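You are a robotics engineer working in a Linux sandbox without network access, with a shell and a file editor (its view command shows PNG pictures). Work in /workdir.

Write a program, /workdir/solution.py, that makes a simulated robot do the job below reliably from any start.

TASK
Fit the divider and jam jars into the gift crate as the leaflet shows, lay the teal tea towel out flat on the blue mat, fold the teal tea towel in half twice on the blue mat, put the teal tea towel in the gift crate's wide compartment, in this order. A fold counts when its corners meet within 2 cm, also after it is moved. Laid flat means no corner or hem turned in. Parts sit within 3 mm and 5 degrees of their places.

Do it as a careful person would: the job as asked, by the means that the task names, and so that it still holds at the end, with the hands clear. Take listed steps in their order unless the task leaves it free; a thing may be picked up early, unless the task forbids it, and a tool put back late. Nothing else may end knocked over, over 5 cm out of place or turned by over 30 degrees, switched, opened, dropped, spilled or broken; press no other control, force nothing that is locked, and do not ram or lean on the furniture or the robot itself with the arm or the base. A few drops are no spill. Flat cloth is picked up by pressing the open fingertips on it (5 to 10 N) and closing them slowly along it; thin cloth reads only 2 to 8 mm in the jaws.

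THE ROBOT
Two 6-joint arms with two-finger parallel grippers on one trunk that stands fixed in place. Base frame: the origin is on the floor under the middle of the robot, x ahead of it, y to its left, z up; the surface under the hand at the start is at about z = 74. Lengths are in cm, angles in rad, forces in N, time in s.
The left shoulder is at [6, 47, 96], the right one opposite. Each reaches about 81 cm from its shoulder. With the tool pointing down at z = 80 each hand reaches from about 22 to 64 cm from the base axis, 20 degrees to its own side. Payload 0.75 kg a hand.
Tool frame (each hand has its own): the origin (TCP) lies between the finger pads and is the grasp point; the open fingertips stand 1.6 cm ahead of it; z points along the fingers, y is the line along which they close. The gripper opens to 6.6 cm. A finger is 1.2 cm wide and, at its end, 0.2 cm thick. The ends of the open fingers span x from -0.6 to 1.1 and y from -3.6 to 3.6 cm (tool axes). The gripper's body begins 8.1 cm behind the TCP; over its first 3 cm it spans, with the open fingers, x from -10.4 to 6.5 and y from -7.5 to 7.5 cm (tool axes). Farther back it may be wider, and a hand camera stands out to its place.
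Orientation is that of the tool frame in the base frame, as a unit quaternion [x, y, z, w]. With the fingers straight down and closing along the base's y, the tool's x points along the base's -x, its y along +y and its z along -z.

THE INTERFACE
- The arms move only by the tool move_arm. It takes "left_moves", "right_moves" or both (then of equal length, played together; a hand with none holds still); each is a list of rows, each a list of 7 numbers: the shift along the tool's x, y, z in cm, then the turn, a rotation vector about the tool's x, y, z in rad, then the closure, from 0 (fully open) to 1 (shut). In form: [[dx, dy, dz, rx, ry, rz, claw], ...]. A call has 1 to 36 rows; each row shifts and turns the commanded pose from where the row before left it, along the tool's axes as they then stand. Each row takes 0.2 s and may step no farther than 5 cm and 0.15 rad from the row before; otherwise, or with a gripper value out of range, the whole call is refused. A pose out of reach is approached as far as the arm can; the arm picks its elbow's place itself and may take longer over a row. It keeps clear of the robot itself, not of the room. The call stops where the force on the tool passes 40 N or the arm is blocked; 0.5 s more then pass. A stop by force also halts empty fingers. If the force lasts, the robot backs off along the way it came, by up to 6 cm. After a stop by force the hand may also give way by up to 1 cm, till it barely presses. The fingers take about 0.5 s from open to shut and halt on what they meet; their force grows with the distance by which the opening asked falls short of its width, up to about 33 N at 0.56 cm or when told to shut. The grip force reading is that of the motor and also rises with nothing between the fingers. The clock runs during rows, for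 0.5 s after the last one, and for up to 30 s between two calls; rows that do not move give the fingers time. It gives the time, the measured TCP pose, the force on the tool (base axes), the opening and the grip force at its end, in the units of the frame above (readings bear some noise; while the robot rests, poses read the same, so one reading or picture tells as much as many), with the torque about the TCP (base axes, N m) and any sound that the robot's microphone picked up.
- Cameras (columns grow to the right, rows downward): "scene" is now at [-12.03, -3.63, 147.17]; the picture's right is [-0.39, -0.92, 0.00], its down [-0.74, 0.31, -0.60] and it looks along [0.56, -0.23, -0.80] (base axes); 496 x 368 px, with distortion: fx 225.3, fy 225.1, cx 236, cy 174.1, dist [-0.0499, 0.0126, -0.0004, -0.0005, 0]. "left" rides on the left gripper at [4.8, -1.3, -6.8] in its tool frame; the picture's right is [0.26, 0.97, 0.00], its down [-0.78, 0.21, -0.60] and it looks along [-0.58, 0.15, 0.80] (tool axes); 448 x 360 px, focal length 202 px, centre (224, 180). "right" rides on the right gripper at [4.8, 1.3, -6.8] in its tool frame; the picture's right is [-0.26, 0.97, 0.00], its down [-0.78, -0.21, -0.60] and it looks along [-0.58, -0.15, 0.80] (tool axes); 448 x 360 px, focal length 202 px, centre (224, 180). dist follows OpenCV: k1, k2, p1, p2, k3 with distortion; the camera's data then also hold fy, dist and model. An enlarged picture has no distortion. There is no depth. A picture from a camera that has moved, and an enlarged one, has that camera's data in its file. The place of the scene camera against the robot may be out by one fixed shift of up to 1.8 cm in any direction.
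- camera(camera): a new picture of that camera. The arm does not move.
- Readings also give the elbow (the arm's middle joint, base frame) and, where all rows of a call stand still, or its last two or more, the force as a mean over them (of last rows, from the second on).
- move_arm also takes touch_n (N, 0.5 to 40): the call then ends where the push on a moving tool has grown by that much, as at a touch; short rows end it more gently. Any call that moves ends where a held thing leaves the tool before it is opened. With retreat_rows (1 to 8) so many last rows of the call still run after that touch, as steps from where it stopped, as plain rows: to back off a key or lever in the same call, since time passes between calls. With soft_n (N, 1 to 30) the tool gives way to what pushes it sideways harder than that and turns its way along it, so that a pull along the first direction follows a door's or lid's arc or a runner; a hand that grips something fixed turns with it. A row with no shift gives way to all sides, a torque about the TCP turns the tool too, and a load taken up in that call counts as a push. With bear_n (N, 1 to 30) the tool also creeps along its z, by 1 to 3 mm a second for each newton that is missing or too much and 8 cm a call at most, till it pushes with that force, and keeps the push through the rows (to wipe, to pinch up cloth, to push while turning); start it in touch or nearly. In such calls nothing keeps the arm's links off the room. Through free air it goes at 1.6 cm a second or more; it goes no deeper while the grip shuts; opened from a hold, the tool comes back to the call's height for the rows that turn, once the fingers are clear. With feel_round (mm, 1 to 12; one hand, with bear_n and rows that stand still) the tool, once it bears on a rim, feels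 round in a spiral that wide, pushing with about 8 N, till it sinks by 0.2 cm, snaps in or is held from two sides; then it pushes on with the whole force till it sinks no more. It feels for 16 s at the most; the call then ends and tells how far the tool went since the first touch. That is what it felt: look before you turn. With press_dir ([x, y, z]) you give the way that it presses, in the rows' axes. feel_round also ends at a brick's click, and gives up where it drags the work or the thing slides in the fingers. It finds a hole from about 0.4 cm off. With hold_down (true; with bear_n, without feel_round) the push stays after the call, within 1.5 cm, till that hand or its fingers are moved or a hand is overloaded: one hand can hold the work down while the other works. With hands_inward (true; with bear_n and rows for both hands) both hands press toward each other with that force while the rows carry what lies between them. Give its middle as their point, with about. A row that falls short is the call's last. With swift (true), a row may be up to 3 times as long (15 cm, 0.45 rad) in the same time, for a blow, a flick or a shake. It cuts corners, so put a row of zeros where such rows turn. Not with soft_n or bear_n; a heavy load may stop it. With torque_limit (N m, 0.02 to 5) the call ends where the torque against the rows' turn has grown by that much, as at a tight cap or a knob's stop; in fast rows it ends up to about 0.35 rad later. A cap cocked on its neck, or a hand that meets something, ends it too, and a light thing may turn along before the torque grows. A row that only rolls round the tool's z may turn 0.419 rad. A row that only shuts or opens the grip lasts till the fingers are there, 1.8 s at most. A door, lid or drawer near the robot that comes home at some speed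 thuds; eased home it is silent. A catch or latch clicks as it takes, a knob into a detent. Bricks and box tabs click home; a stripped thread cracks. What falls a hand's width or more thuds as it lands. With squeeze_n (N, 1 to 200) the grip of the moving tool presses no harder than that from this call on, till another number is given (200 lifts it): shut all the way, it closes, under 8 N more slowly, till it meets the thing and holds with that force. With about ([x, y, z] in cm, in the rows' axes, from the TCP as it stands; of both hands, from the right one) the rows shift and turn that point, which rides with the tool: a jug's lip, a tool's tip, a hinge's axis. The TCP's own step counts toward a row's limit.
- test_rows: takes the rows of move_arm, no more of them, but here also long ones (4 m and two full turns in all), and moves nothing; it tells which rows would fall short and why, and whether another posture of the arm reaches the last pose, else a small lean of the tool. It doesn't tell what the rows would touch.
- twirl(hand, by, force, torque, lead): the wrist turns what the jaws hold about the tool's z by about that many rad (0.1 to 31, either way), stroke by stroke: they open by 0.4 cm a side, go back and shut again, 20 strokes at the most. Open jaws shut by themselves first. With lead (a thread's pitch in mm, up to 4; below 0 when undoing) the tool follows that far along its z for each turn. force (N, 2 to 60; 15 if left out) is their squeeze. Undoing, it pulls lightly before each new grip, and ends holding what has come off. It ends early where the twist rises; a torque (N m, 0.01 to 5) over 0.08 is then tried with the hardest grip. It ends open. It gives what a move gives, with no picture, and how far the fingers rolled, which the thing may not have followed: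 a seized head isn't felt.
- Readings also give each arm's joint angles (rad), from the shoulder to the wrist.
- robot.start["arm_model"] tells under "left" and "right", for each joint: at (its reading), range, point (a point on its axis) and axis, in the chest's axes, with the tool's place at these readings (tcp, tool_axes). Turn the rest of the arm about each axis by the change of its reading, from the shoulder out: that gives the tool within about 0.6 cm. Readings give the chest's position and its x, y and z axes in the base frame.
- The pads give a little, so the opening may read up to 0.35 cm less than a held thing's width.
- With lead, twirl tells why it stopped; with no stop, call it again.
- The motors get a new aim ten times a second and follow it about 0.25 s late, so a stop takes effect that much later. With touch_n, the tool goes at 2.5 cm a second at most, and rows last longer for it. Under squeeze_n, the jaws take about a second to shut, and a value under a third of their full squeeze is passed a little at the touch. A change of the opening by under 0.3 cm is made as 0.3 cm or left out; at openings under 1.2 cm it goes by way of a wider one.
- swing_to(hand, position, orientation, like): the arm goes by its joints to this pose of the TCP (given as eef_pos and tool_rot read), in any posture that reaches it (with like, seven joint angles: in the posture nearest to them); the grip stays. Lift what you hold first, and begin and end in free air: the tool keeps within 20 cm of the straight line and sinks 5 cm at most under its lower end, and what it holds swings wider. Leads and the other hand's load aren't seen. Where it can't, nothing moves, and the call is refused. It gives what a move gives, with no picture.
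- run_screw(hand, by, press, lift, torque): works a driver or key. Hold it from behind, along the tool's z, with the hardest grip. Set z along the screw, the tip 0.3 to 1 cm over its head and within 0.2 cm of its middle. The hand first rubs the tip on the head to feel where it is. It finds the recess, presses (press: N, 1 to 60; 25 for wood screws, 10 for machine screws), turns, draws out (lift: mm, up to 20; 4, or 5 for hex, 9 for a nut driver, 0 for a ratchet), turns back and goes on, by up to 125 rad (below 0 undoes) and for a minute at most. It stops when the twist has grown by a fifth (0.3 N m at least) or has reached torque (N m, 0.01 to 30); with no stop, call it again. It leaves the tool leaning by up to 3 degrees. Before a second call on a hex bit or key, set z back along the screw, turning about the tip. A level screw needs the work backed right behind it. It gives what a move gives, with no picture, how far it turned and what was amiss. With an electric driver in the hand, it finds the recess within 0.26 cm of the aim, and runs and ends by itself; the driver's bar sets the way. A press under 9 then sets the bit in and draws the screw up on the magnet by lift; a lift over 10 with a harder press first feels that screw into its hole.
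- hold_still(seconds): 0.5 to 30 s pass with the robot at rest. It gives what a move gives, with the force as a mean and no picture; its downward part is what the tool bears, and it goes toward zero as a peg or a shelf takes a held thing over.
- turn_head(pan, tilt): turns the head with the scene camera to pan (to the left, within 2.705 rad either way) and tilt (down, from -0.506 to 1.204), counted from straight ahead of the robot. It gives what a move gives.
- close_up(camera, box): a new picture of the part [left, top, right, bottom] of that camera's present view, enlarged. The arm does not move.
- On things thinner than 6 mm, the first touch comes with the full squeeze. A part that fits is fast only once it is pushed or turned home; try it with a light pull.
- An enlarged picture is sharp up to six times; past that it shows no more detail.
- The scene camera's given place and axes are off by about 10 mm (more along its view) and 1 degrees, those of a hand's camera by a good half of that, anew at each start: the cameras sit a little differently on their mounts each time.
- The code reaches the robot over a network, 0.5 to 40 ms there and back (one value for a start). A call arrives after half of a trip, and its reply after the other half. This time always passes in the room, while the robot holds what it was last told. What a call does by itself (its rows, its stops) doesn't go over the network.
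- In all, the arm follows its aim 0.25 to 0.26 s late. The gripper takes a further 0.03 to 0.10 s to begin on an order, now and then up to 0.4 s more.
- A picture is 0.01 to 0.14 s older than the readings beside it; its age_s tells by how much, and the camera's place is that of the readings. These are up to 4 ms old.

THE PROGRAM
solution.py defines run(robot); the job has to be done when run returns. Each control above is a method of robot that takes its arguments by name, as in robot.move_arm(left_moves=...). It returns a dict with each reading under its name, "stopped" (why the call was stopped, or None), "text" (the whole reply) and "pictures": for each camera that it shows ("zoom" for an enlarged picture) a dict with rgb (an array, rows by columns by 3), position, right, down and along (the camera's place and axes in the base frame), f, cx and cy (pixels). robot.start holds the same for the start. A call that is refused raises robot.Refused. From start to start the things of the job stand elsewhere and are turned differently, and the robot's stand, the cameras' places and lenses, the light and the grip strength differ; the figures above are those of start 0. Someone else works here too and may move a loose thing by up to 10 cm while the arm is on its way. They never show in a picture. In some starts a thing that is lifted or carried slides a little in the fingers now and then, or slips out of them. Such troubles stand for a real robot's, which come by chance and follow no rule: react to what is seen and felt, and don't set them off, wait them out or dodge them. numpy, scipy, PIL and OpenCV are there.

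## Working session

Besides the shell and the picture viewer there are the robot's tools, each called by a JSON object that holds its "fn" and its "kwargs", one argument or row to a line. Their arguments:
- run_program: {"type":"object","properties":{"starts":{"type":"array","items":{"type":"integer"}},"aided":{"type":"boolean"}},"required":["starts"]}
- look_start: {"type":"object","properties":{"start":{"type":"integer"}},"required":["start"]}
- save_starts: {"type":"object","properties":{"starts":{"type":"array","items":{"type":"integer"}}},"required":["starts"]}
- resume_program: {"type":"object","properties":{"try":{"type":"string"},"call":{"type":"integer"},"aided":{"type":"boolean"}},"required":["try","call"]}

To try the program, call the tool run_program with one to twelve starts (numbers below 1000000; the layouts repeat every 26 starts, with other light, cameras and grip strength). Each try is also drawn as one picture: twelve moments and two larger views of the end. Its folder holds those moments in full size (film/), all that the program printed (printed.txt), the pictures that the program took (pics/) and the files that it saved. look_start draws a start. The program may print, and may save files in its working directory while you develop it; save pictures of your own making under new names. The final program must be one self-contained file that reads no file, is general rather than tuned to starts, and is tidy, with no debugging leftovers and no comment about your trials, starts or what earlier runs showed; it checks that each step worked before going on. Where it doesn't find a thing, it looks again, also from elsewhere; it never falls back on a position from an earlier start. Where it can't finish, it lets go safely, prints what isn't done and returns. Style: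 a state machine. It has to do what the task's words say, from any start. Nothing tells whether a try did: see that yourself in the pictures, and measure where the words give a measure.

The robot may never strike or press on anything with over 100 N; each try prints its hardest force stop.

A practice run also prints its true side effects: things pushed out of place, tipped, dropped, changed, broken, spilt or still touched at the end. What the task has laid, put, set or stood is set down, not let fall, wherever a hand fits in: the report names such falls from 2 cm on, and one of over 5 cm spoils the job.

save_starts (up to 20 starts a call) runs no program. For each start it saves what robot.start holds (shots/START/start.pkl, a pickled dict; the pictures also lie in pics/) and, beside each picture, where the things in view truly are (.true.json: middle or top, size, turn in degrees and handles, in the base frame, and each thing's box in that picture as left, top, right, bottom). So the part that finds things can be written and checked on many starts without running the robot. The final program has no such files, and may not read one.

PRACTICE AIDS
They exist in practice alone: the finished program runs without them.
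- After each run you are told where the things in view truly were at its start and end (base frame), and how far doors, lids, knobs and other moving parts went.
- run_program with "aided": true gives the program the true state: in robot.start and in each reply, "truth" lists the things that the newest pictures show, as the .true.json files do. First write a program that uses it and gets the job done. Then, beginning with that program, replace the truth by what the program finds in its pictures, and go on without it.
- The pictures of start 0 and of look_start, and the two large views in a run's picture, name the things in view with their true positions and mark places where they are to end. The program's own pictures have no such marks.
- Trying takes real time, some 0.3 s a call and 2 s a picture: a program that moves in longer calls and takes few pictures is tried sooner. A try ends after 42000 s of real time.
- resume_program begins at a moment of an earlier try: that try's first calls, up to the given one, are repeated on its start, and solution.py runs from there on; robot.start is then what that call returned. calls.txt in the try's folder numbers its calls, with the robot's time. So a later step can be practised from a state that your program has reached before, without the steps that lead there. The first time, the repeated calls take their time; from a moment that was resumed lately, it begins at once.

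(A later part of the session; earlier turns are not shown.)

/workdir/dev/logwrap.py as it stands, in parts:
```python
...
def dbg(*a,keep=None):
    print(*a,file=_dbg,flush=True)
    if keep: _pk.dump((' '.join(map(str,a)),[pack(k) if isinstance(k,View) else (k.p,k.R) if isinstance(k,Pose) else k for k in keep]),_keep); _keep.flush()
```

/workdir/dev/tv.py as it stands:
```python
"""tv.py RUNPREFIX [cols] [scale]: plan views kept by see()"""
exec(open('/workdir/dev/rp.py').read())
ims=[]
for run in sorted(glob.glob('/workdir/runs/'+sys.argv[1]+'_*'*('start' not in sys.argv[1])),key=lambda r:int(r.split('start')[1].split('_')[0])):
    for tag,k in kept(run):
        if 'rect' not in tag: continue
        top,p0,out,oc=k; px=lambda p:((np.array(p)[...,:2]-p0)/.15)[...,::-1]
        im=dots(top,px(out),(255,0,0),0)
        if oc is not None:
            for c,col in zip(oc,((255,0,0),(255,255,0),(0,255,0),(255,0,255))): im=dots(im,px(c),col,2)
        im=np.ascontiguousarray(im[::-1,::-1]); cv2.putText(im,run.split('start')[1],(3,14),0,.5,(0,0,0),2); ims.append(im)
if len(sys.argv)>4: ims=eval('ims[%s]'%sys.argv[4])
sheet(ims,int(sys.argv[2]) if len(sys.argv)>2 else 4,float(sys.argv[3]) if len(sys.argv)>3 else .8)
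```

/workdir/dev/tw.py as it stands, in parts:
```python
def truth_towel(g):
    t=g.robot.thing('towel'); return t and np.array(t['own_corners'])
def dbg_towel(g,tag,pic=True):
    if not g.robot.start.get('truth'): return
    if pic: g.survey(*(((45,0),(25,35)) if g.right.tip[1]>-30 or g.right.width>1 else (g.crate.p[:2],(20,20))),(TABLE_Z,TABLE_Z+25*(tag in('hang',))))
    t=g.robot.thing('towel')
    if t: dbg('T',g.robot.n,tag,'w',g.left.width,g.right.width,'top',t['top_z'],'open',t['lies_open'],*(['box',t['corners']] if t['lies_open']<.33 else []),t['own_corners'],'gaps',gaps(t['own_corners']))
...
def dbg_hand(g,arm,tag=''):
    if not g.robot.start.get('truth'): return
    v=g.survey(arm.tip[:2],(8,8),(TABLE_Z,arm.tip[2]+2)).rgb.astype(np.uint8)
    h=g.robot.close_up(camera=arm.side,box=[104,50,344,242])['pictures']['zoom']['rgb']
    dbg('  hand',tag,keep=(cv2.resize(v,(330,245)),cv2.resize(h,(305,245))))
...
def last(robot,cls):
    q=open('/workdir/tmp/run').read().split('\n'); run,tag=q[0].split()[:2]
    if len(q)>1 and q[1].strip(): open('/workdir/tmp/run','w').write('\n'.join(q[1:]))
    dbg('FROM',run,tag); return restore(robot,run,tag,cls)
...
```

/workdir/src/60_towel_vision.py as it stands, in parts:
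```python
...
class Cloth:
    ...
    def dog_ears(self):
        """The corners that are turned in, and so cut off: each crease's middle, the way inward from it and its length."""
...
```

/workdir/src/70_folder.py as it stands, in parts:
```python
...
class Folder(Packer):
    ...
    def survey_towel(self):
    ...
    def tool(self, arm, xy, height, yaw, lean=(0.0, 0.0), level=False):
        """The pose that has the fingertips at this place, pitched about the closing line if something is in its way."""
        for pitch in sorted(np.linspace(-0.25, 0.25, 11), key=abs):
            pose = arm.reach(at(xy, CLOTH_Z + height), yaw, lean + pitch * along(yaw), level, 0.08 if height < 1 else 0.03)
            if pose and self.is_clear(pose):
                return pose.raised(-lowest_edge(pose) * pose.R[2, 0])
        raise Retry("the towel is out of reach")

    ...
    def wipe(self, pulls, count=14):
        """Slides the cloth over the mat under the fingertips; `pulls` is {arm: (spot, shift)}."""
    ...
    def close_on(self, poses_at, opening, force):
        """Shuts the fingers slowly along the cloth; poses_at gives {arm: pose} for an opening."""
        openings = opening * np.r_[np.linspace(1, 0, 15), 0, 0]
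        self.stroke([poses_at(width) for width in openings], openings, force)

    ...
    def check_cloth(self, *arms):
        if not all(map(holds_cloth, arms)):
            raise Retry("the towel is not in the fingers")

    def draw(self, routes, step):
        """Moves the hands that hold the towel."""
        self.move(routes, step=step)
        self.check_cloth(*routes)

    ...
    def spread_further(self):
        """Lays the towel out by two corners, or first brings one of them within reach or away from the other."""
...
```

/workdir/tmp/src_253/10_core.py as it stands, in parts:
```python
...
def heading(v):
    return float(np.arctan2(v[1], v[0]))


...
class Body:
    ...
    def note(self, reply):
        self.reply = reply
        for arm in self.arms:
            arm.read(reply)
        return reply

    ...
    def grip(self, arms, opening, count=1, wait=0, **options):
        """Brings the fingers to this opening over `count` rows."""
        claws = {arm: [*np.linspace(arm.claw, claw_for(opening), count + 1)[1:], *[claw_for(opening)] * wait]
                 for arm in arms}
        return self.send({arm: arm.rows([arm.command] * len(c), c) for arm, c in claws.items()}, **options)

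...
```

```bash
cd /workdir; cat src/10_core.py
```

```text
import itertools
import re

import cv2
import numpy as np
from scipy import ndimage
from scipy.optimize import least_squares, linear_sum_assignment, minimize
from scipy.spatial.transform import Rotation

TABLE_Z = 74.0
UP = np.array([0.0, 0.0, 1.0])


class Retry(Exception):
    """A step did not work; the state machine decides what to try next."""


def first_that_works(plan, options):
    for option in options[:-1]:
        try:
            return plan(option)
        except Retry:
            pass
    return plan(options[-1])


# ---------------------------------------------------------------- geometry

def unit(v):
    v = np.asarray(v, float)
    return v / (np.linalg.norm(v, axis=-1, keepdims=True) + 1e-12)


def dist(a, b):
    return float(np.linalg.norm(np.subtract(a, b)))


def wrap(angle):
    return (angle + np.pi) % (2 * np.pi) - np.pi


def heading(v):
    return float(np.arctan2(v[1], v[0]))


def along(angle):
    return np.array([np.cos(angle), np.sin(angle)])


def across(v):
    return np.array([-v[1], v[0]])


def at(xy, z):
    xy = np.asarray(xy, float)[..., :2]
    return np.concatenate([xy, np.broadcast_to(z, xy.shape[:-1])[..., None]], axis=-1)


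def turn(rotvec):
    return Rotation.from_rotvec(rotvec).as_matrix()


def rotvec_of(matrix):
    return Rotation.from_matrix(matrix).as_rotvec()


def rot_y(angle):
    c, s = np.cos(angle), np.sin(angle)
    return np.array([[c, 0, s], [0, 1, 0], [-s, 0, c]])


def rot_z(angle):
    c, s = np.cos(angle), np.sin(angle)
    return np.array([[c, -s, 0], [s, c, 0], [0, 0, 1]])


def pointing_down(yaw, lean=(0.0, 0.0)):
    """Tool axes with the hand camera facing `yaw`; the fingertips lean toward the vector `lean` by its length."""
    return turn([lean[1], -lean[0], 0.0]) @ rot_z(yaw) @ np.diag([-1.0, 1.0, -1.0])


class Pose:
    """A rigid frame: origin p and axes R (columns)."""

    def __init__(self, p=(0.0, 0.0, 0.0), R=np.eye(3)):
        self.p, self.R = np.array(p, float), np.array(R, float)

    def __matmul__(self, other):
        return Pose(self.p + self.R @ other.p, self.R @ other.R)

    def __call__(self, points):
        return np.asarray(points, float) @ self.R.T + self.p

    def inv(self):
        return Pose(-self.R.T @ self.p, self.R.T)

    def shifted(self, by):
        return Pose(self.p + by, self.R)

    def raised(self, height):
        return self.shifted(height * UP)

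    def nudged(self, x):
        """This frame turned by x[:3] and shifted by x[3:], both in its own axes."""
        return self @ Pose(x[3:], turn(x[:3]))

    def offset_from(self, other):
        d = other.inv() @ self
        return np.r_[rotvec_of(d.R), d.p]

    @property
    def yaw(self):
        return heading(self.R[:, 0])

    @property
    def tilt(self):
        return float(np.arccos(np.clip(self.R[2, 2], -1, 1)))


# ---------------------------------------------------------------- arms

UPPER_ARM = np.array([5.955, 0.0, 30.0])
FOREARM, HAND_LENGTH = 30.0, 19.97
FINGERTIP = 1.5
FULL_OPENING = 6.6
JOINT_LOW = np.array([-2.9, -1.7, 0.50, -2.0, 0.15, -3.0])
JOINT_HIGH = np.array([2.9, 1.18, 3.0, 2.0, 2.14, 3.0])
JOINT_FRICTION = np.array([0.0025, 0.019, 0.007, 0.0025, 0.004, 0.0035])
JOINT_SAG = np.array([0.0, -0.025, -0.005, 0.0, 0.0, 0.0])
MAX_LEAN = 0.7
MAX_ROWS = 36


class Arm:
    """Kinematics and state of one arm. Its joints trail the command by sag and friction, which it learns and leads."""

    def __init__(self, side, start):
        self.side = side
        model = start["arm_model"][side]
        self.shoulder = np.add(start["chest position"], model["point"][1])
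        mirror = np.sign(model["axis"][0][2])
        self.signs = np.array([mirror, 1, 1, mirror, 1, mirror])
        self.claw, self.adrift = 0.0, False
        self.offsets, self.base, self.mount = np.zeros(6), np.zeros(3), None
        self.read(start)
        self.goal = self.command = self.reading
        self.way, self.lag = np.zeros(6), np.c_[JOINT_SAG, JOINT_FRICTION]
        self.doubt = np.array([np.diag([0.01, 0.3 * f]) ** 2 for f in JOINT_FRICTION])

    def forward(self, q):
        upper = rot_z(q[0]) @ rot_y(q[1])
        fore = upper @ rot_y(q[2])
        R = fore @ rot_z(q[3]) @ rot_y(q[4]) @ rot_z(q[5])
        return Pose(self.shoulder + self.base + upper @ UPPER_ARM + FOREARM * fore[:, 2] + HAND_LENGTH * R[:, 2], R)

    def inverse(self, pose):
        w = pose.p - HAND_LENGTH * pose.R[:, 2] - self.shoulder - self.base
        upper, crank = np.linalg.norm(UPPER_ARM), np.arctan2(UPPER_ARM[0], UPPER_ARM[2])
        bend = np.arccos(np.clip((w @ w - upper ** 2 - FOREARM ** 2) / (2 * upper * FOREARM), -1, 1))
        lift = np.arctan2(np.hypot(w[0], w[1]), w[2]) - np.arctan2(FOREARM * np.sin(bend),
                                                                   upper + FOREARM * np.cos(bend))
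        q = [heading(w), lift - crank, bend + crank]
        m = (rot_z(q[0]) @ rot_y(q[1] + q[2])).T @ pose.R
        return np.array(q + [np.arctan2(m[1, 2], m[0, 2]), np.arccos(np.clip(m[2, 2], -1, 1)),
                             np.arctan2(m[2, 1], -m[2, 0])])

    def margin(self, pose):
        """How far (rad) the nearest joint stays from its end at this pose; below zero it is out of reach."""
        q = self.inverse(pose) - self.offsets
        return float(np.minimum(q - JOINT_LOW, JOINT_HIGH - q).min())

    def true_pose(self, q, reading):
        """Where the tool is at these motor readings, once the joints' offsets are allowed for."""
        return self.forward(q + self.offsets).shifted(reading.p - self.forward(q).p + self.base)

    def read(self, reply):
        self.q = np.delete(reply[self.side + "_joint angles"], 2) * self.signs
        self.reading = Pose(reply[self.side + "_eef_pos"], self.forward(self.q).R)
        self.pose = self.true_pose(self.q, self.reading)
        self.width = reply[self.side + "_width"]
        self.force = np.array(reply[self.side + "_ft_force"])

    @property
    def tip(self):
        return self.pose([0.0, 0.0, FINGERTIP])

    @property
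    def yaw(self):
        return heading(-self.pose.R[:, 0])

    def reach(self, tip, yaw, lean=(0.0, 0.0), level=False, margin=0.03):
        """The pose with the fingertips at `tip`, leaning outward as far as the reach needs (None if it is too far).

        With `level` it leans only about the closing line, so that both fingertips stay at one height."""
        way = unit(np.subtract(tip, self.shoulder)[:2])
        if level:
            way = along(yaw) * np.sign(along(yaw) @ way)
        for more in np.arange(0.0, MAX_LEAN, 0.02):
            R = pointing_down(yaw, more * way + lean)
            pose = Pose(tip - FINGERTIP * R[:, 2], R)
            if self.margin(pose) > margin and self.inverse(pose)[2] > np.interp(more, [0, 0.35, 0.6], [1.1, 1.0, 0.6]):
                return pose
        return None

    def within_reach(self, pose):
        """This pose or, if the arm cannot take it, one that leans differently about the fingertips."""
        return pose if self.margin(pose) > 0 else self.reach(pose(FINGERTIP * UP), heading(-pose.R[:, 0])) or pose

    def loads(self):
        """The factors on each joint's sag and friction at the goal; the shoulder's grow with the reach."""
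        factors = np.c_[np.ones(6), self.way]
        extension = dist(self.goal([0, 0, -12])[:2], self.shoulder[:2]) / 50
        factors[1] *= [extension, 0.3 + 0.7 * extension]
        return factors

    def learn_lag(self):
        """After a move through free air: a Kalman update of each joint's sag and friction from what it fell short by."""
        h = self.loads()
        ph = np.einsum("jab,jb->ja", self.doubt, h)
        gain = ph / (np.sum(ph * h, axis=1) + 0.002 ** 2)[:, None]
        self.lag = self.lag + gain * (self.inverse(self.goal) - self.inverse(self.pose))[:, None]
        self.doubt = self.doubt - gain[:, :, None] * ph[:, None]

    def line(self, a, b, count):
        """Poses on the straight line from a to b, turning the way the joints would."""
        qa, qb = self.inverse(a), self.inverse(b)
        return [Pose(a.p + t * (b.p - a.p), self.forward(qa + t * (qb - qa)).R)
                for t in np.arange(1, count + 1) / count]

    def steps(self, a, b, step):
        spin = np.abs(self.inverse(b) - self.inverse(a))
        angle = max(np.linalg.norm(rotvec_of(a.R.T @ b.R)), spin[5] - spin[0])
        return max(1, int(np.ceil(max(dist(a.p, b.p) / step, angle / min(0.11, 0.06 * step)))))

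    def commands(self, poses):
        """The commands under which the tool passes through these poses."""
        commands, q = [], self.inverse(self.pose)
        self.doubt = self.doubt + np.diag([0.0015 + 0.0002 * dist(self.pose.p, poses[-1].p), 0.0]) ** 2
        for self.goal in poses:
            need = self.inverse(self.goal) - q
            self.way = np.where(np.abs(need) > 0.001, np.sign(need), self.way)
            q = q + need
            commands.append(self.forward(q - self.offsets + np.sum(self.lag * self.loads(), axis=1)).shifted(-self.base))
        return commands

    def rows(self, commands, claws):
        """Gives (row, command after it) for each row that it takes to pass through these commands."""
        rows, here = [], self.command
        for there, claw in zip(commands, claws):
            x = there.offset_from(here)
            parts = int(max(np.linalg.norm(x[:3]) / 0.149, np.linalg.norm(x[3:]) / 4.95)) + 1
            for k in range(parts):
                row = [*turn(-x[:3] * k / parts) @ x[3:] / parts, *x[:3] / parts, claw]
                rows.append(([float(v) for v in row], here.nudged(x * (k + 1) / parts)))
            here = there
        return rows


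def claw_for(opening):
    return float(np.clip(1 - opening / FULL_OPENING, 0, 1))


class Body:
    """The robot's two arms and head."""

    def __init__(self, robot):
        self.robot = robot
        self.left, self.right = Arm("left", robot.start), Arm("right", robot.start)
        self.arms = (self.left, self.right)
        self.reply = robot.start

    def note(self, reply):
        self.reply = reply
        for arm in self.arms:
            arm.read(reply)
        return reply

    def send(self, rows, **options):
        """Plays {arm: rows}; gives the reason if that was stopped."""
        count = max(len(r) for r in rows.values())
        rows = {arm: r + [([0.0] * 6 + r[-1][0][6:], r[-1][1])] * (count - len(r)) for arm, r in rows.items()}
        done = 0
        while done < count:
            part = {arm: r[done:done + MAX_ROWS] for arm, r in rows.items()}
            reply = self.note(self.robot.move_arm(**{arm.side + "_moves": [row for row, _ in r]
                                                     for arm, r in part.items()}, **options))
            stopped, short = reply["stopped"], [arm for arm in rows if f"{arm.side} hand out of reach" in reply["text"]]
            row = re.search(r"row (\d+)", stopped or "")
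            played = int(row.group(1)) if row else min(MAX_ROWS, count - done)
            for arm, r in part.items():
                before = r[played - 2][1] if played > 1 else arm.command
                arm.claw, arm.command = r[played - 1][0][6], r[played - 1][1]
                if stopped:
                    way = unit(arm.command.p - before.p)
                    arm.command = arm.command.shifted(way * (way @ (arm.reading.p - arm.command.p)))
            if stopped: dbg('STOP', stopped[:110], [arm.width for arm in rows])  # DBG
            if short: dbg('STOP short (block)', re.findall('can: (.*)', reply['text']))  # DBG
            if short or stopped and "left the tool" not in stopped:
                for arm in rows:
                    arm.command, arm.adrift = arm.command if stopped else arm.commands([arm.pose])[0], True
                return stopped or "a pose was out of reach"
            done += played
        return None

    def move(self, routes, step=3.5, opening=None, free=True, **options):
        """Takes each arm of {arm: [poses]} through its poses on straight lines, all in step. A `free` move is to
        meet nothing; any other gives the reason if it was stopped."""
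        paths = {arm: [] for arm in routes}
        last = {arm: arm.pose for arm in routes}
        for goals in zip(*routes.values()):
            count = max(arm.steps(last[arm], goal, step) for arm, goal in zip(routes, goals))
            for arm, goal in zip(routes, goals):
                paths[arm] += arm.line(last[arm], goal, count)
                last[arm] = goal
        stopped = self.send({arm: arm.rows(arm.commands(path),
                                           itertools.repeat(arm.claw if opening is None else claw_for(opening)))
                             for arm, path in paths.items()}, **options)
        if free and stopped:
            raise Retry("a hand was held up on its way")
        for arm in routes:
            if free and not arm.adrift:
                arm.learn_lag()
        return stopped

    def go(self, arm, *poses, **options):
        return self.move({arm: poses}, **options)

    def grip(self, arms, opening, count=1, wait=0, **options):
        """Brings the fingers to this opening over `count` rows."""
        claws = {arm: [*np.linspace(arm.claw, claw_for(opening), count + 1)[1:], *[claw_for(opening)] * wait]
                 for arm in arms}
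        return self.send({arm: arm.rows([arm.command] * len(c), c) for arm, c in claws.items()}, **options)

    def press(self, arm, force, shifts, openings, **options):
        """Bears down with this force while the tool passes through the shifts and the fingers through the openings."""
        start = arm.command
        rows = arm.rows([start.shifted(shift) for shift in shifts], [claw_for(w) for w in openings])
        return self.send({arm: rows}, bear_n=force, press_dir=(start.R.T @ -UP).tolist(), **options)

    def jump(self, arm, goal):
        """Commands a nearby pose outright, so that the command is known again after a press or a stop."""
        command = arm.commands([goal])[0]
        try:
            self.note(self.robot.swing_to(hand=arm.side, position=command.p.tolist(),
                                          orientation=Rotation.from_matrix(command.R).as_quat().tolist()))
        except self.robot.Refused:
            dbg('STOP swing refused (block)')  # DBG
            arm.command, arm.adrift = arm.commands([arm.pose])[0], True
            self.go(arm, goal, free=False)
        else:
            arm.command, arm.adrift = command, False
            arm.learn_lag()
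```

View /workdir/runs/253_start69/film.png

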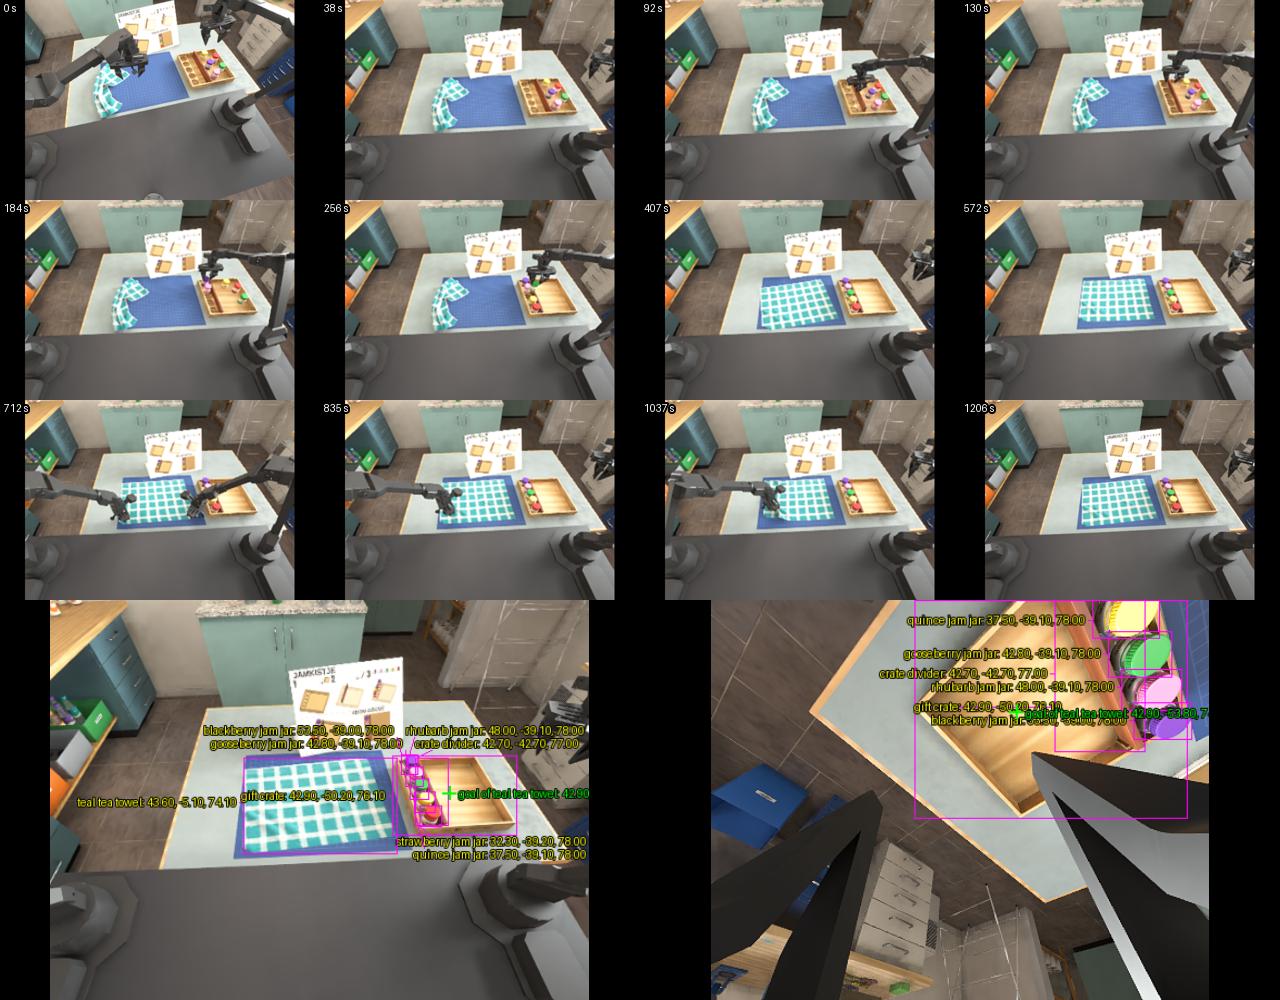

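```bash
cd /workdir; cat dev/mk.sh; ls dev/*.py | tr '\n' ' '; cat dev/res.py 2>/dev/null; python3 dev/tv.py 253_start69 4 0.7 12:
```

```text
#!/bin/bash
# mk.sh eN [extra files]
cd /workdir; e=$1; shift; cat src/[0-9]*.py dev/logwrap.py "$@" dev/$e.py > solution.py
dev/ba1.py dev/ba2.py dev/calls.py dev/cat.py dev/cl.py dev/cl_old.py dev/cl_old2.py dev/core_old.py dev/cp1.py dev/cp2.py dev/crop.py dev/cv.py dev/d1.py dev/d2.py dev/d3.py dev/dv.py dev/e1.py dev/e10.py dev/e11.py dev/e12.py dev/e13.py dev/e14.py dev/e15.py dev/e16.py dev/e17.py dev/e18.py dev/e19.py dev/e2.py dev/e20.py dev/e21.py dev/e22.py dev/e23.py dev/e24.py dev/e25.py dev/e26.py dev/e27.py dev/e28.py dev/e29.py dev/e3.py dev/e30.py dev/e31.py dev/e32.py dev/e33.py dev/e34.py dev/e35.py dev/e36.py dev/e37.py dev/e38.py dev/e39.py dev/e4.py dev/e40.py dev/e41.py dev/e42.py dev/e43.py dev/e44.py dev/e45.py dev/e46.py dev/e47.py dev/e48.py dev/e49.py dev/e5.py dev/e50.py dev/e51.py dev/e52.py dev/e53.py dev/e54.py dev/e55.py dev/e56.py dev/e57.py dev/e58.py dev/e59.py dev/e6.py dev/e60.py dev/e61.py dev/e62.py dev/e63.py dev/e64.py dev/e65.py dev/e66.py dev/e67.py dev/e68.py dev/e69.py dev/e7.py dev/e70.py dev/e8.py dev/e9.py dev/ed.py dev/exlib.py dev/f4.py dev/fr.py dev/full.py dev/g1.py dev/g2.py dev/g3.py dev/hs.py dev/hs2.py dev/hv.py dev/hy.py dev/js.py dev/jv.py dev/jy.py dev/k1.py dev/kin0.py dev/lay.py dev/logwrap.py dev/m.py dev/m2.py dev/of2.py dev/off.py dev/oh.py dev/p1.py dev/p2.py dev/r1.py dev/res.py dev/rib.py dev/rp.py dev/sc.py dev/showlog.py dev/sl.py dev/sp.py dev/tv.py dev/tw.py dev/txt.py dev/u1.py dev/u2.py dev/u3.py dev/u4.py dev/u5.py dev/u6.py dev/u7.py dev/util.py dev/wd.py dev/wd2.py def run(robot):
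    A=open('/workdir/tmp/run').readline().split()[2:]
    g,g.first_state=last(robot,Job); g.visits=dict.fromkeys(STATES,0)
    g.smoothings=0; d={'untuck':2,'smooth':2,'spread':2,'first_fold':3,'second_fold':4,'put_away':5,'slide_back':5}
    if g.first_state in d: g.done,g.first_state=d[g.first_state],'check_towel'
    elif not hasattr(g,'done'): g.done=0
    g.once='once' in A; g.halt='halt' in A; [exec(a,globals(),dict(g=g)) for a in A if '=' in a]; g.work()
```

View /workdir/tmp/m.png

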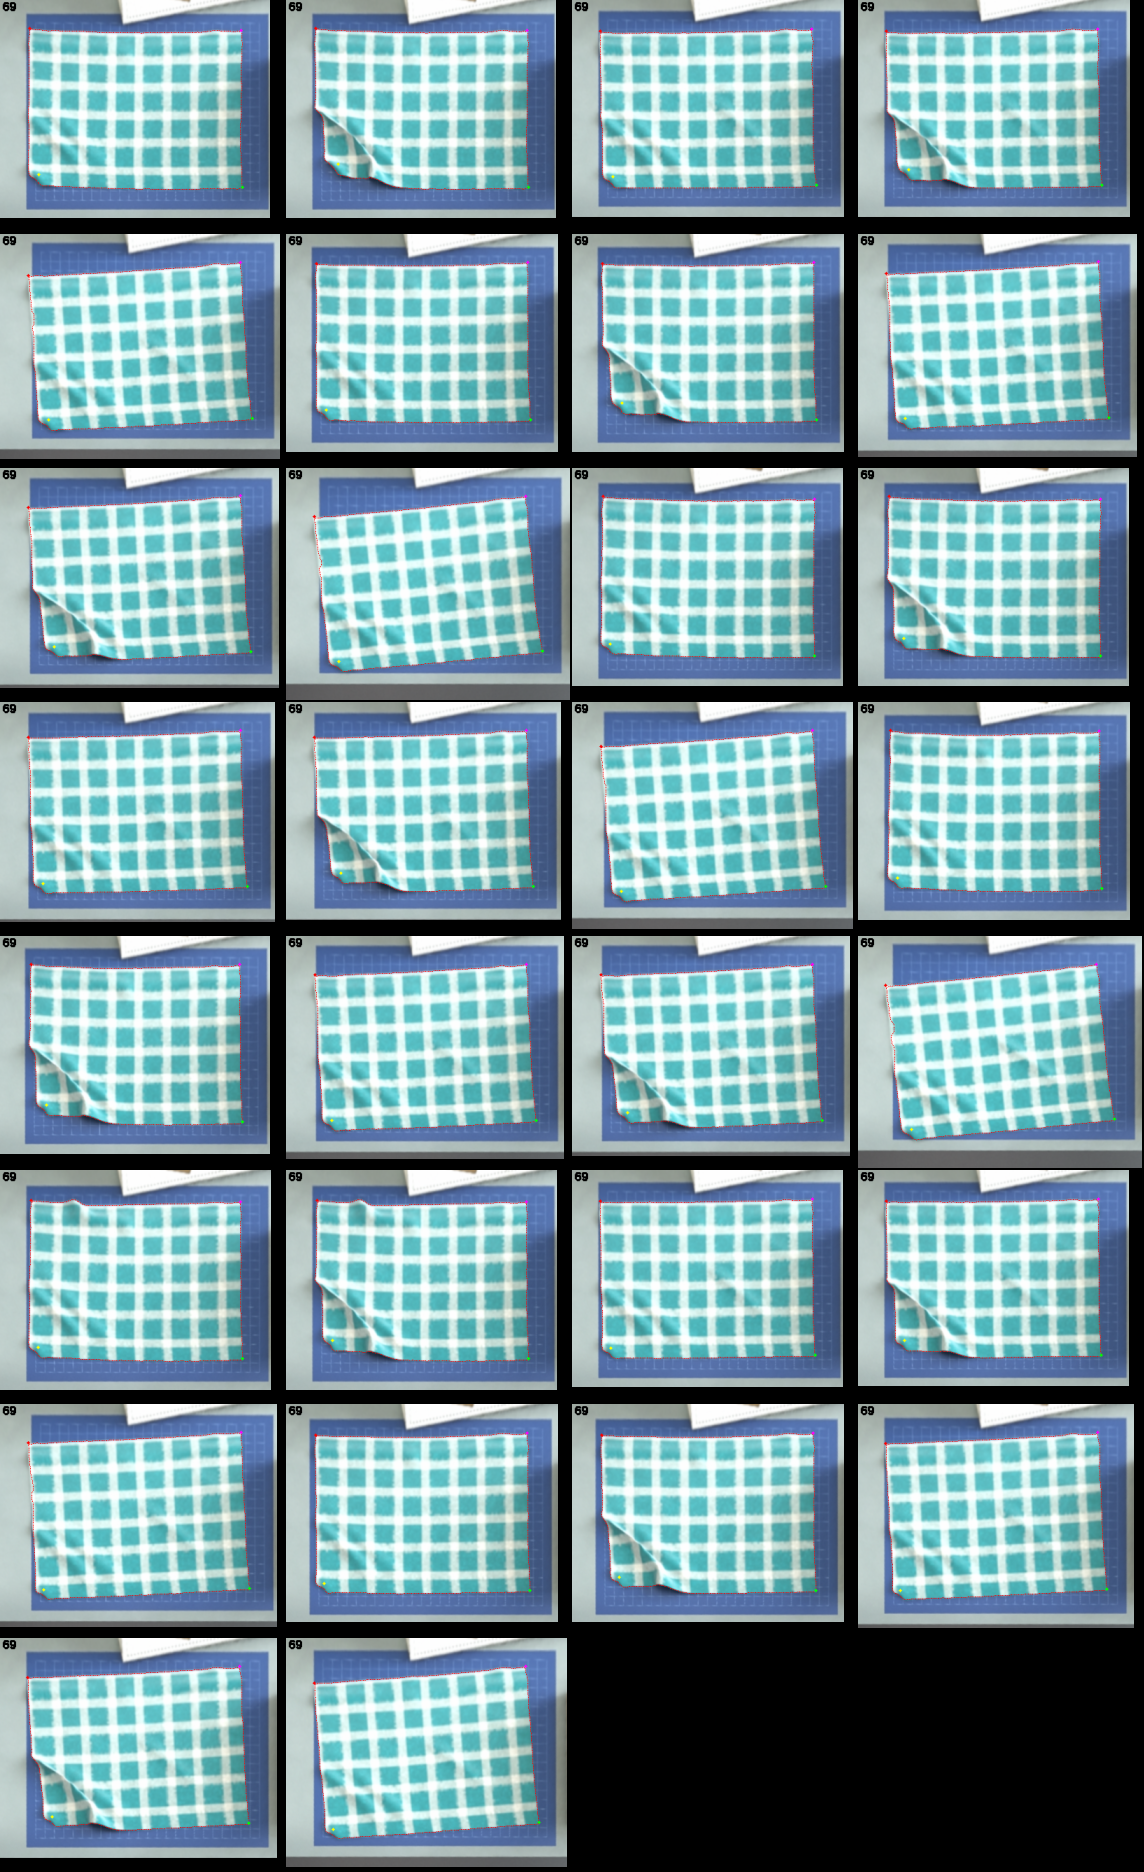

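```bash
cd /workdir; cat dev/tw.py; for i in 1 2 3 4 5 6 7; do echo "--- u$i"; cat dev/u$i.py | cut -c1-260; done
```

```text
def truth_towel(g):
    t=g.robot.thing('towel'); return t and np.array(t['own_corners'])
def dbg_towel(g,tag,pic=True):
    if not g.robot.start.get('truth'): return
    if pic: g.survey(*(((45,0),(25,35)) if g.right.tip[1]>-30 or g.right.width>1 else (g.crate.p[:2],(20,20))),(TABLE_Z,TABLE_Z+25*(tag in('hang',))))
    t=g.robot.thing('towel')
    if t: dbg('T',g.robot.n,tag,'w',g.left.width,g.right.width,'top',t['top_z'],'open',t['lies_open'],*(['box',t['corners']] if t['lies_open']<.33 else []),t['own_corners'],'gaps',gaps(t['own_corners']))
def gaps(c):
    return [g for g in (round(dist(c[i],c[j]),1) for i,j in((0,1),(2,3),(0,3),(1,2),(0,2),(1,3))) if g<15]
def dbg_cloth(g):
    C=g.cloth; P,size=C.rectangle()
    dbg('  rect',P.p[:2],round(P.yaw,2),size,'flaw %.2f'%C.flaw(P,size),keep=(C.top.astype(np.uint8),C.points[0,0],C.outline,truth_towel(g)))
def see2(g,tag):
    g.survey_towel(); dbg_towel(g,tag,False); snap(g,'see%d'%g.robot.n); dbg_cloth(g)
def boot(robot,cls):
    r=_Log(robot); g=cls(r); g.park(opening=6.6); g.aim_head(-0.05)
    for a in g.arms: g.calibrate(a); g.park(a)
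    g.recentre(); g.survey_crate(); return g
def see(g,tag):
    C=g.survey_towel(); dbg_towel(g,tag,False); snap(g,'see%d'%g.robot.n); oc=truth_towel(g)
    P,size=C.rectangle(); Q,_=C.rectangle(TOWEL)
    dbg('  rect',P.p[:2],round(P.yaw,2),size,'flaw %.2f %.2f'%(C.flaw(P,size),C.flaw(Q,TOWEL)),keep=(C.top.astype(np.uint8),C.points[0,0],C.outline,oc)); dbg('  view',keep=(_last[0],g.mat,C.points[[0,-1],[0,-1]],oc))
    name=lambda c:'' if oc is None else '%d/%.1f'%(np.argmin(np.linalg.norm(oc[:,:2]-c.p,axis=1)),np.linalg.norm(oc[:,:2]-c.p,axis=1).min())
    pairs=g.corner_pairs()
    dbg('  pairs',[('%.2f'%s,name(a),name(b)) for s,a,b in pairs[:3]])
    return pairs
def dbg_hand(g,arm,tag=''):
    if not g.robot.start.get('truth'): return
    v=g.survey(arm.tip[:2],(8,8),(TABLE_Z,arm.tip[2]+2)).rgb.astype(np.uint8)
    h=g.robot.close_up(camera=arm.side,box=[104,50,344,242])['pictures']['zoom']['rgb']
    dbg('  hand',tag,keep=(cv2.resize(v,(330,245)),cv2.resize(h,(305,245))))
def _plain(o):
    if isinstance(o,np.ndarray) or o is None or isinstance(o,(str,int,float,bool,np.generic)): return o
    if isinstance(o,(list,tuple)): return type(o)(map(_plain,o))
    if isinstance(o,dict): return {k:_plain(v) for k,v in o.items() if k!='pictures'}
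    return ('@obj',type(o).__name__,{k:('@arm',v.side) if k=='arm' else _plain(v) for k,v in o.__dict__.items() if k not in('robot','arms')})
def _live(o,g=None):
    if isinstance(o,tuple) and o and isinstance(o[0],str) and o[0]=='@arm': return getattr(g,o[1])
    if isinstance(o,tuple) and o and isinstance(o[0],str) and o[0]=='@obj':
        c=globals()[o[1]]; x=c.__new__(c); x.__dict__.update({k:_live(v,g) for k,v in o[2].items()}); return x
    if isinstance(o,(list,tuple)): return type(o)(_live(v,g) for v in o)
    if isinstance(o,dict): return {k:_live(v,g) for k,v in o.items()}
    return o
def snap(g,tag,*extra):
    c,g.cloth=g.cloth,None; _pk.dump((_plain(g),_plain(extra)),open(f'snap_{tag}.pkl','wb')); g.cloth=c; dbg('SNAP',tag,'call',g.robot.n)
def restore(robot,run,tag,cls):
    s,extra=_pk.load(open(f'/workdir/runs/{run}/snap_{tag}.pkl','rb')); g=_live(s); g.__class__=cls; g.robot=_Log(robot); g.arms=(g.left,g.right)
    [a.__dict__.setdefault('adrift',False) for a in g.arms]; g.robot.start=dict(g.robot.start,truth=g.robot.start.get('truth') or [1]); return (g,*_live(extra,g))
def variant():
    p='/workdir/tmp/variant'; n=int(open(p).read()); open(p,'w').write(str(n+1)); dbg('VARIANT',n); return n

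_last=[None]; _sv=Rig.survey
def _survey(s,*a,**k):
    v=_sv(s,*a,**k); _last[0]=v; return v
Rig.survey=_survey

def dbg_crate(g):
    v=g.survey(g.crate.p[:2],(18,18),(TABLE_Z,TABLE_Z+7)); dbg_towel(g,'stowed',False)
    R=g.right; c=g.crate([WIDE_X,0,0]); g.go(R,R.reach(at(c[:2]-[8,0],TABLE_Z+22),0,(-.3,0)),opening=6.6); h=g.look(R)
    dbg('  hand','crate',keep=(cv2.resize(v.rgb.astype(np.uint8),(330,245)),cv2.resize(h.rgb.astype(np.uint8),(305,245)))); dbg('  crateviews',keep=(v,h,g.crate))
    t=g.robot.thing('towel')
    if t: dbg('T local',g.crate.inv()(np.array(t['own_corners']+t['corners'])).round(1).tolist())
def last(robot,cls):
    q=open('/workdir/tmp/run').read().split('\n'); run,tag=q[0].split()[:2]
    if len(q)>1 and q[1].strip(): open('/workdir/tmp/run','w').write('\n'.join(q[1:]))
    dbg('FROM',run,tag); return restore(robot,run,tag,cls)
def dbg_state(g,state):
    dbg('STATE',state,g.robot.n); snap(g,'%d'%g.robot.n,state)
_st=Folder.survey_towel
def _survey_towel(g,*a,**k):
    C=_st(g,*a,**k); dbg_towel(g,'see',False); dbg_cloth(g); dbg('  edges',*[np.round(e,1) for e in C.edges()]); dbg('  view',keep=(_last[0],g.mat,C.points[[0,-1],[0,-1]],truth_towel(g))); return C
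Folder.survey_towel=_survey_towel
NAMES=dict(red='strawberry',yellow='quince',green='gooseberry',pink='rhubarb',purple='blackberry')
def dbg_jar(g,colour,near,lid,views):
    t=g.robot.thing(NAMES[colour]) if g.robot.start.get('truth') else None
    dbg('JAR',colour,len(views),'near',g.crate.inv()(near).round(1),lid and (g.crate.inv()(lid.p).round(1),round(np.degrees(lid.tilt))),'true',t and (g.crate.inv()(t['centre']).round(1),t['tilt'],lid and (lid([0,0,-3.4])-t['centre']).round(1)),keep=(near,g.crate,t,*views))
def dbg_div(g,D,views):
    t=g.robot.thing('divider') if g.robot.start.get('truth') else None; L=D and g.crate.inv()@D
    dbg('DIV',g.robot.n,D and (L([0,0,-2.4]).round(1),round(np.degrees(np.arctan2(L.R[0,2],L.R[2,2]))),L.R[[0,2],1].round(2),round(locate_toppled_divider.dbg[1])),'true',t and (g.crate.inv()(t['centre']).round(1),t['tilt']),keep=(g.crate,t,*views))
_seat=Packer.seat
def _seat2(g,*a):
    h=_seat(g,*a)
    if g.right.width<2 and g.robot.start.get('truth') and not getattr(g,'divider_fitted',0):
        t,c=g.robot.thing('divider'),g.robot.thing('gift crate')
        if t and c: dbg('  true div',level_pose(c['centre'][:2],np.radians(c['yaw'])).inv()(t['centre']).round(2),t['tilt'],'reckoned',g.carried([0,0,-2.4]).round(2))
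    return h
Packer.seat=_seat2
--- u1
def tucked(g):
    C=g.cloth; pose,size=C.rectangle()
    tips=pose(at(QUADRANTS*size/2,0))[:,:2]
    gaps=[np.linalg.norm(C.outline-t,axis=1) for t in tips]
    k=int(np.argmax([x.min() for x in gaps])); fold=C.outline[gaps[k].argmin()]
    return tips[k],fold,gaps[k].min()
def run(robot):
    g,_=last(robot,Job)
    for i in range(3):
        g.survey_towel(); tip,fold,d=tucked(g); dbg('tuck',tip,fold,d)
        if i==0: inward=unit(fold-tip); f0=fold
        else:
            o=g.cloth.outline; o=o[np.abs((o-f0)@across(inward))<0.4]; fold=o[np.argmin(o@inward)]
        arm=g.right; yaw=heading(across(inward)*np.sign(across(inward)[0]))
        stops=[{arm:g.tool(arm,fold+t*inward,0,yaw,level=True)} for t in np.linspace(0.7,4.7,14)]
        g.stroke(stops,[0]*14,4)
    g.survey_towel()
--- u2
def run(robot):
    A=open('/workdir/tmp/run').readline().split()[2:]
    g,_=last(robot,Job); g.note(robot.start); arm=g.left; arm.claw=1.0; g.right.command=g.right.reading; g.right.claw=1.0; g.jump(arm,arm.pose)
    way=np.array([0,-1.]); end=np.array([arm.tip[0],float(A[0])]); dbg('T end',end,arm.tip)
    g.draw({arm:[g.tool(arm,end,1.5,0,0.05*way)]},1.0); dbg_towel(g,'down'); dbg_hand(g,arm)
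    g.press_off(arm,end,way)
    g.survey_towel()
--- u3
def run(robot):
    g,_=last(robot,Job); g.note(robot.start)
    g.survey_towel(); _,first,second=g.corner_pairs()[0]; dbg(first.p,second.p)
    plans=g.lay_plans(first,second,g.free_place(),1)
    for p in plans: dbg([(round(x.cost,2),round(x.yaw,2),x.bite) for x,_,_ in p]); g.has_room(p)
    (a,la,_),(b,lb,_)=plans[0]
    A,B=g.held_corner(a,a.tip,0,0),g.held_corner(b,b.tip,0,0)
    dbg(A.p,Rotation.from_matrix(A.R).as_quat(),B.p,Rotation.from_matrix(B.R).as_quat())
    B2=B.shifted(at(-2*b.inward,0.9)); R,L=a.arm,b.arm
    dbg('plain');g.would_meet([{R:A.raised(9)},{R:A.raised(1.5)},{L:B2.raised(9)},{L:B2}])
    dbg('plain+up');g.would_meet([{R:A.raised(9)},{R:A.raised(1.5)},{L:B2.raised(9)},{L:B2},{L:B2.raised(15)}])
    dbg('plain+up+away');g.would_meet([{R:A.raised(9)},{R:A.raised(1.5)},{L:B2.raised(9)},{L:B2},{L:B2.raised(15)},{R:A.shifted([0,-25,3])}])
    dbg('coarse');g.would_meet([{R:A.raised(9)},{R:A.raised(1.5)},{L:B2.raised(9)}]+[{L:B2}]*8)
    g.go(R,A.raised(9),A.raised(1.5),opening=0); dbg('there',R.reading.p)
    g.would_meet([{L:B2.raised(9)},{L:B2}])
    g.would_meet([{L:B2.raised(9)}]+[{L:B2}]*10)
    g.go(L,B2.raised(9),B2,opening=4,free=False); dbg(L.reading.p,L.pose.p,B2.p)
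--- u4
def rel(g,tag):
    g.survey_towel(); c=truth_towel(g); o=np.argsort(-c[:,2]); dbg('REL',tag,c[3].round(1),(c-c[3]*[1,1,0]-[0,0,74]).round(1).tolist())
def run(robot):
    A=open('/workdir/tmp/run').readline().split()[2:]
    g,_=last(robot,Job); g.note(robot.start); rel(g,'before')
    for a in A:
        inx,iny,sx,sy,force=eval(a)
        way=g.lying()[1]; corner=g.cloth.quad(way)[1,0]; arm=g.right
        spot=corner+inx*across(way)-iny*way; shift=-sx*across(way)+sy*way
        g.stroke([{arm:g.tool(arm,spot+t*shift,0,heading(spot-arm.shoulder[:2]),level=True)} for t in np.linspace(0,1,14)],[1.5]*14,force)
        rel(g,a)
--- u5
def rel(g,tag):
    C=g.survey_towel(); dbg('REL',tag,truth_towel(g)[1],[(e[0],round(e[2],1)) for e in C.dog_ears()])
def peek(g,arm,p,inw):
    ims=[]
    for xy,z,yaw,lean in ((p+[0,0],3,0,(0,0)),(p+[1,4],1.5,-np.pi/2,(0,-.9))):
        g.go(arm,arm.reach(at(xy,TABLE_Z+z+4*abs(lean[1])),yaw,np.array(lean)),opening=6.6); v=g.look(arm); u=v.project(at(p,TABLE_Z))
        ims.append(g.robot.close_up(camera=arm.side,box=[int(a) for a in (*np.maximum(u-(75,60),0),*np.minimum(u+(75,60),(447,359)))])['pictures']['zoom']['rgb'])
    dbg('  hand','peek',keep=(cv2.resize(ims[0],(330,245)),cv2.resize(ims[1],(305,245))))
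def run(robot):
    A=open('/workdir/tmp/run').readline().split()[2:]
    g,_=last(robot,Job); g.note(robot.start); rel(g,'before')
    for a in A:
        if not g.cloth.dog_ears(): break
        p,inw,_=g.cloth.dog_ears()[0]; arm=g.left if inw[1]<0 else g.right
        kind,*v=eval(a)
        if kind=='l': peek(g,arm,p,inw); continue
        if kind=='w':
            s,sh=p+v[0],np.array(v[1]); g.stroke([{arm:g.tool(arm,s+t*sh,0,heading(s-arm.shoulder[:2]),level=True)} for t in np.linspace(0,1,v[3])],[1.5]*v[3],v[2])
        rel(g,a)
--- u6
def run(robot):
    A=open('/workdir/tmp/run').readline().split()[2:]
    g,_=last(robot,Job); g.note(robot.start); g.survey_towel()
    def settle():
        home={a:a.pose for a in g.arms}
        g.draw({a:[a.pose.shifted([8,0,1])] for a in g.arms},2.5); Folder.settle(g)
        for v in A:
            sh=np.array(eval(v),float); shifts=[sh,-sh]*2
            g.note(g.robot.move_arm(swift=True,**{a.side+'_moves':[[*map(float,a.command.R.T@s),0,0,0,a.claw] for s in shifts] for a in g.arms}))
            dbg('REL',v,g.reply['stopped']); Folder.settle(g)
        g.draw({a:[home[a]] for a in g.arms},2.5); Folder.settle(g)
    g.settle=settle; g.spread_further(); dbg('REL end',len(g.survey_towel().dog_ears()))
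--- u7
def run(robot):
    g,_=restore(robot,'238_start47','252',Job); L,R=g.arms; g.check_unmoved=lambda:0
    def T(tag):
        g.survey((45,10),(25,35),(74,90)); t=g.robot.thing('towel'); dbg('T',g.robot.n,tag,t['top_z'],t['own_corners'][0],L.pose.inv()(t['own_corners'][0]).round(1),L.force,unit(L.pose.inv()(R.tip)))
        v=g.survey(L.tip[:2],(15,15),(74,L.tip[2]+3)).rgb.astype(np.uint8); h=g.robot.close_up(camera='left',box=[245,110,335,182])['pictures']['zoom']['rgb']
        dbg('  hand','X'+tag,keep=(cv2.resize(v,(330,245)),cv2.resize(h,(305,245)))); return t['top_z']>77
    y=L.yaw; _p=g.press; g.press=lambda a,f,*r,**k:_p(a,20,*r,**k); dbg('T yaw',y,L.q)
    g.pin(R,np.array([45,4.]),unit([-.3,-1]))
    for dy in (0,-1.2,-2.4,-3.6,-4.8):
        for out in (0,5):
            P=g.tool(L,np.array([53,17.5])+out*unit([.5,.85]),5,y+dy,level=True); P=P.shifted(-3*P.R[:,1]); g.go(L,L.within_reach(P),step=1.5,free=False)
        if not T('pull %.1f'%dy): break
```

```bash
cd /workdir; cat > dev/u8.py <<'E'
def rel(g,tag):
    C=g.survey_towel(); dbg('REL',tag,truth_towel(g)[1],[(e[0],round(e[2],1)) for e in C.dog_ears()])
def liftdrag(g,d,h,pull):
    p,inw,w=g.cloth.dog_ears()[0]; arm=g.left if inw[1]<0 else g.right
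    yaw=heading(inw); s=p+d*inw
    g.close_on(lambda _:{arm:g.tool(arm,s,0,yaw,level=True)},4,5); g.check_cloth(arm)
    g.draw({arm:[g.tool(arm,s,d+3,yaw)]},1.5); dbg_towel(g,'hang'); dbg_hand(g,arm)
    g.draw({arm:[g.tool(arm,s,h+1,yaw),g.tool(arm,s+pull*inw,h,yaw)]},1.0); dbg_towel(g,'drag'); dbg_hand(g,arm)
    g.draw({arm:[g.tool(arm,s+(pull+7)*inw,1,yaw)]},1.0); dbg_towel(g,'drag'); dbg_hand(g,arm)
    g.grip([arm],4,count=5)
def run(robot):
    A=open('/workdir/tmp/run').readline().split()[2:]
    g,_=last(robot,Job); g.note(robot.start); rel(g,'before')
    for a in A:
        e=g.cloth.dog_ears(); p,inw,w=e[0] if e else (0,0,0)
        exec(a,globals(),dict(g=g,p=p,inw=inw,w=w)); rel(g,a)
E
bash dev/mk.sh u8 dev/tw.py; cat > tmp/run <<'E'
253_start69 249 g.spread_further()
253_start69 249 liftdrag(g,7,4,6)
253_start69 249 g.wipe({g.left:(p+9*inw,9*inw)},27)
E
```

```text
(no output)
```

{"fn": "resume_program", "kwargs": {
  "try": "253_start69",
  "call": 249,
  "aided": true
}}

```text
start 69: the program ran to its end; ended at 394 s after 35 calls; force stops 0; side effects: none; picture: runs/254_start69/film.png
truly, at the start (base frame, cm): crate divider middle [43.0, -48.0, 77.0], turned -90.0 degrees; strawberry jam jar middle [47.5, -59.8, 78.0], turned -90.0 degrees; quince jam jar middle [51.8, -53.3, 78.0], turned -90.0 degrees; gooseberry jam jar middle [38.5, -59.8, 78.0], turned -90.0 degrees; rhubarb jam jar middle [34.2, -53.3, 78.0], turned -90.0 degrees; blackberry jam jar middle [43.0, -53.3, 78.0], turned -90.0 degrees; teal tea towel middle [42.7, 16.1, 75.4], its own corners [[50.3, -0.6, 74.1], [63.0, 10.9, 74.1], [23.4, 18.5, 74.1], [29.5, 7.2, 74.1]], 37% lying open; blue mat top [45.0, -7.0, 74.0], turned -90.0 degrees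; gift crate's wide compartment top [43.0, -54.1, 74.6], turned -90.0 degrees; gift crate middle [43.0, -50.5, 76.1], turned -90.0 degrees
truly, at the end (base frame, cm): crate divider middle [42.7, -42.7, 77.0], turned -90.0 degrees; strawberry jam jar middle [32.3, -39.2, 78.0], turned -88.0 degrees; quince jam jar middle [37.5, -39.1, 78.0], turned -90.0 degrees; gooseberry jam jar middle [42.8, -39.1, 78.0], turned -90.0 degrees; rhubarb jam jar middle [48.0, -39.1, 78.0], turned -90.0 degrees; blackberry jam jar middle [53.5, -39.0, 78.0], turned -89.0 degrees; teal tea towel middle [45.0, -5.0, 74.1], its own corners [[61.8, 17.6, 74.1], [31.8, 14.4, 74.1], [29.0, -27.8, 74.1], [62.5, -27.1, 74.1]], 99% lying open; blue mat top [45.0, -7.0, 74.0], turned -90.0 degrees; gift crate's wide compartment top [42.9, -53.8, 74.6], turned -90.0 degrees; gift crate middle [42.9, -50.2, 76.1], turned -90.0 degrees
```

{"fn": "resume_program", "kwargs": {
  "try": "253_start69",
  "call": 249,
  "aided": true
}}

```text
start 69: the program ran to its end; ended at 371 s after 26 calls; force stops 0; side effects: none; picture: runs/255_start69/film.png
truly, at the start (base frame, cm): crate divider middle [43.0, -48.0, 77.0], turned -90.0 degrees; strawberry jam jar middle [47.5, -59.8, 78.0], turned -90.0 degrees; quince jam jar middle [51.8, -53.3, 78.0], turned -90.0 degrees; gooseberry jam jar middle [38.5, -59.8, 78.0], turned -90.0 degrees; rhubarb jam jar middle [34.2, -53.3, 78.0], turned -90.0 degrees; blackberry jam jar middle [43.0, -53.3, 78.0], turned -90.0 degrees; teal tea towel middle [42.7, 16.1, 75.4], its own corners [[50.3, -0.6, 74.1], [63.0, 10.9, 74.1], [23.4, 18.5, 74.1], [29.5, 7.2, 74.1]], 37% lying open; blue mat top [45.0, -7.0, 74.0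], turned -90.0 degrees; gift crate's wide compartment top [43.0, -54.1, 74.6], turned -90.0 degrees; gift crate middle [43.0, -50.5, 76.1], turned -90.0 degrees
truly, at the end (base frame, cm): crate divider middle [42.7, -42.7, 77.0], turned -90.0 degrees; strawberry jam jar middle [32.3, -39.2, 78.0], turned -88.0 degrees; quince jam jar middle [37.5, -39.1, 78.0], turned -90.0 degrees; gooseberry jam jar middle [42.8, -39.1, 78.0], turned -90.0 degrees; rhubarb jam jar middle [48.0, -39.1, 78.0], turned -90.0 degrees; blackberry jam jar middle [53.5, -39.0, 78.0], turned -89.0 degrees; teal tea towel middle [45.5, -6.5, 74.5], its own corners [[53.1, 17.9, 74.2], [41.8, 2.8, 74.1], [27.8, -25.1, 74.1], [61.2, -26.2, 74.1]], 71% lying open; blue mat top [45.0, -7.0, 74.0], turned -90.0 degrees; gift crate's wide compartment top [42.9, -53.8, 74.6], turned -90.0 degrees; gift crate middle [42.9, -50.2, 76.1], turned -90.0 degrees
```

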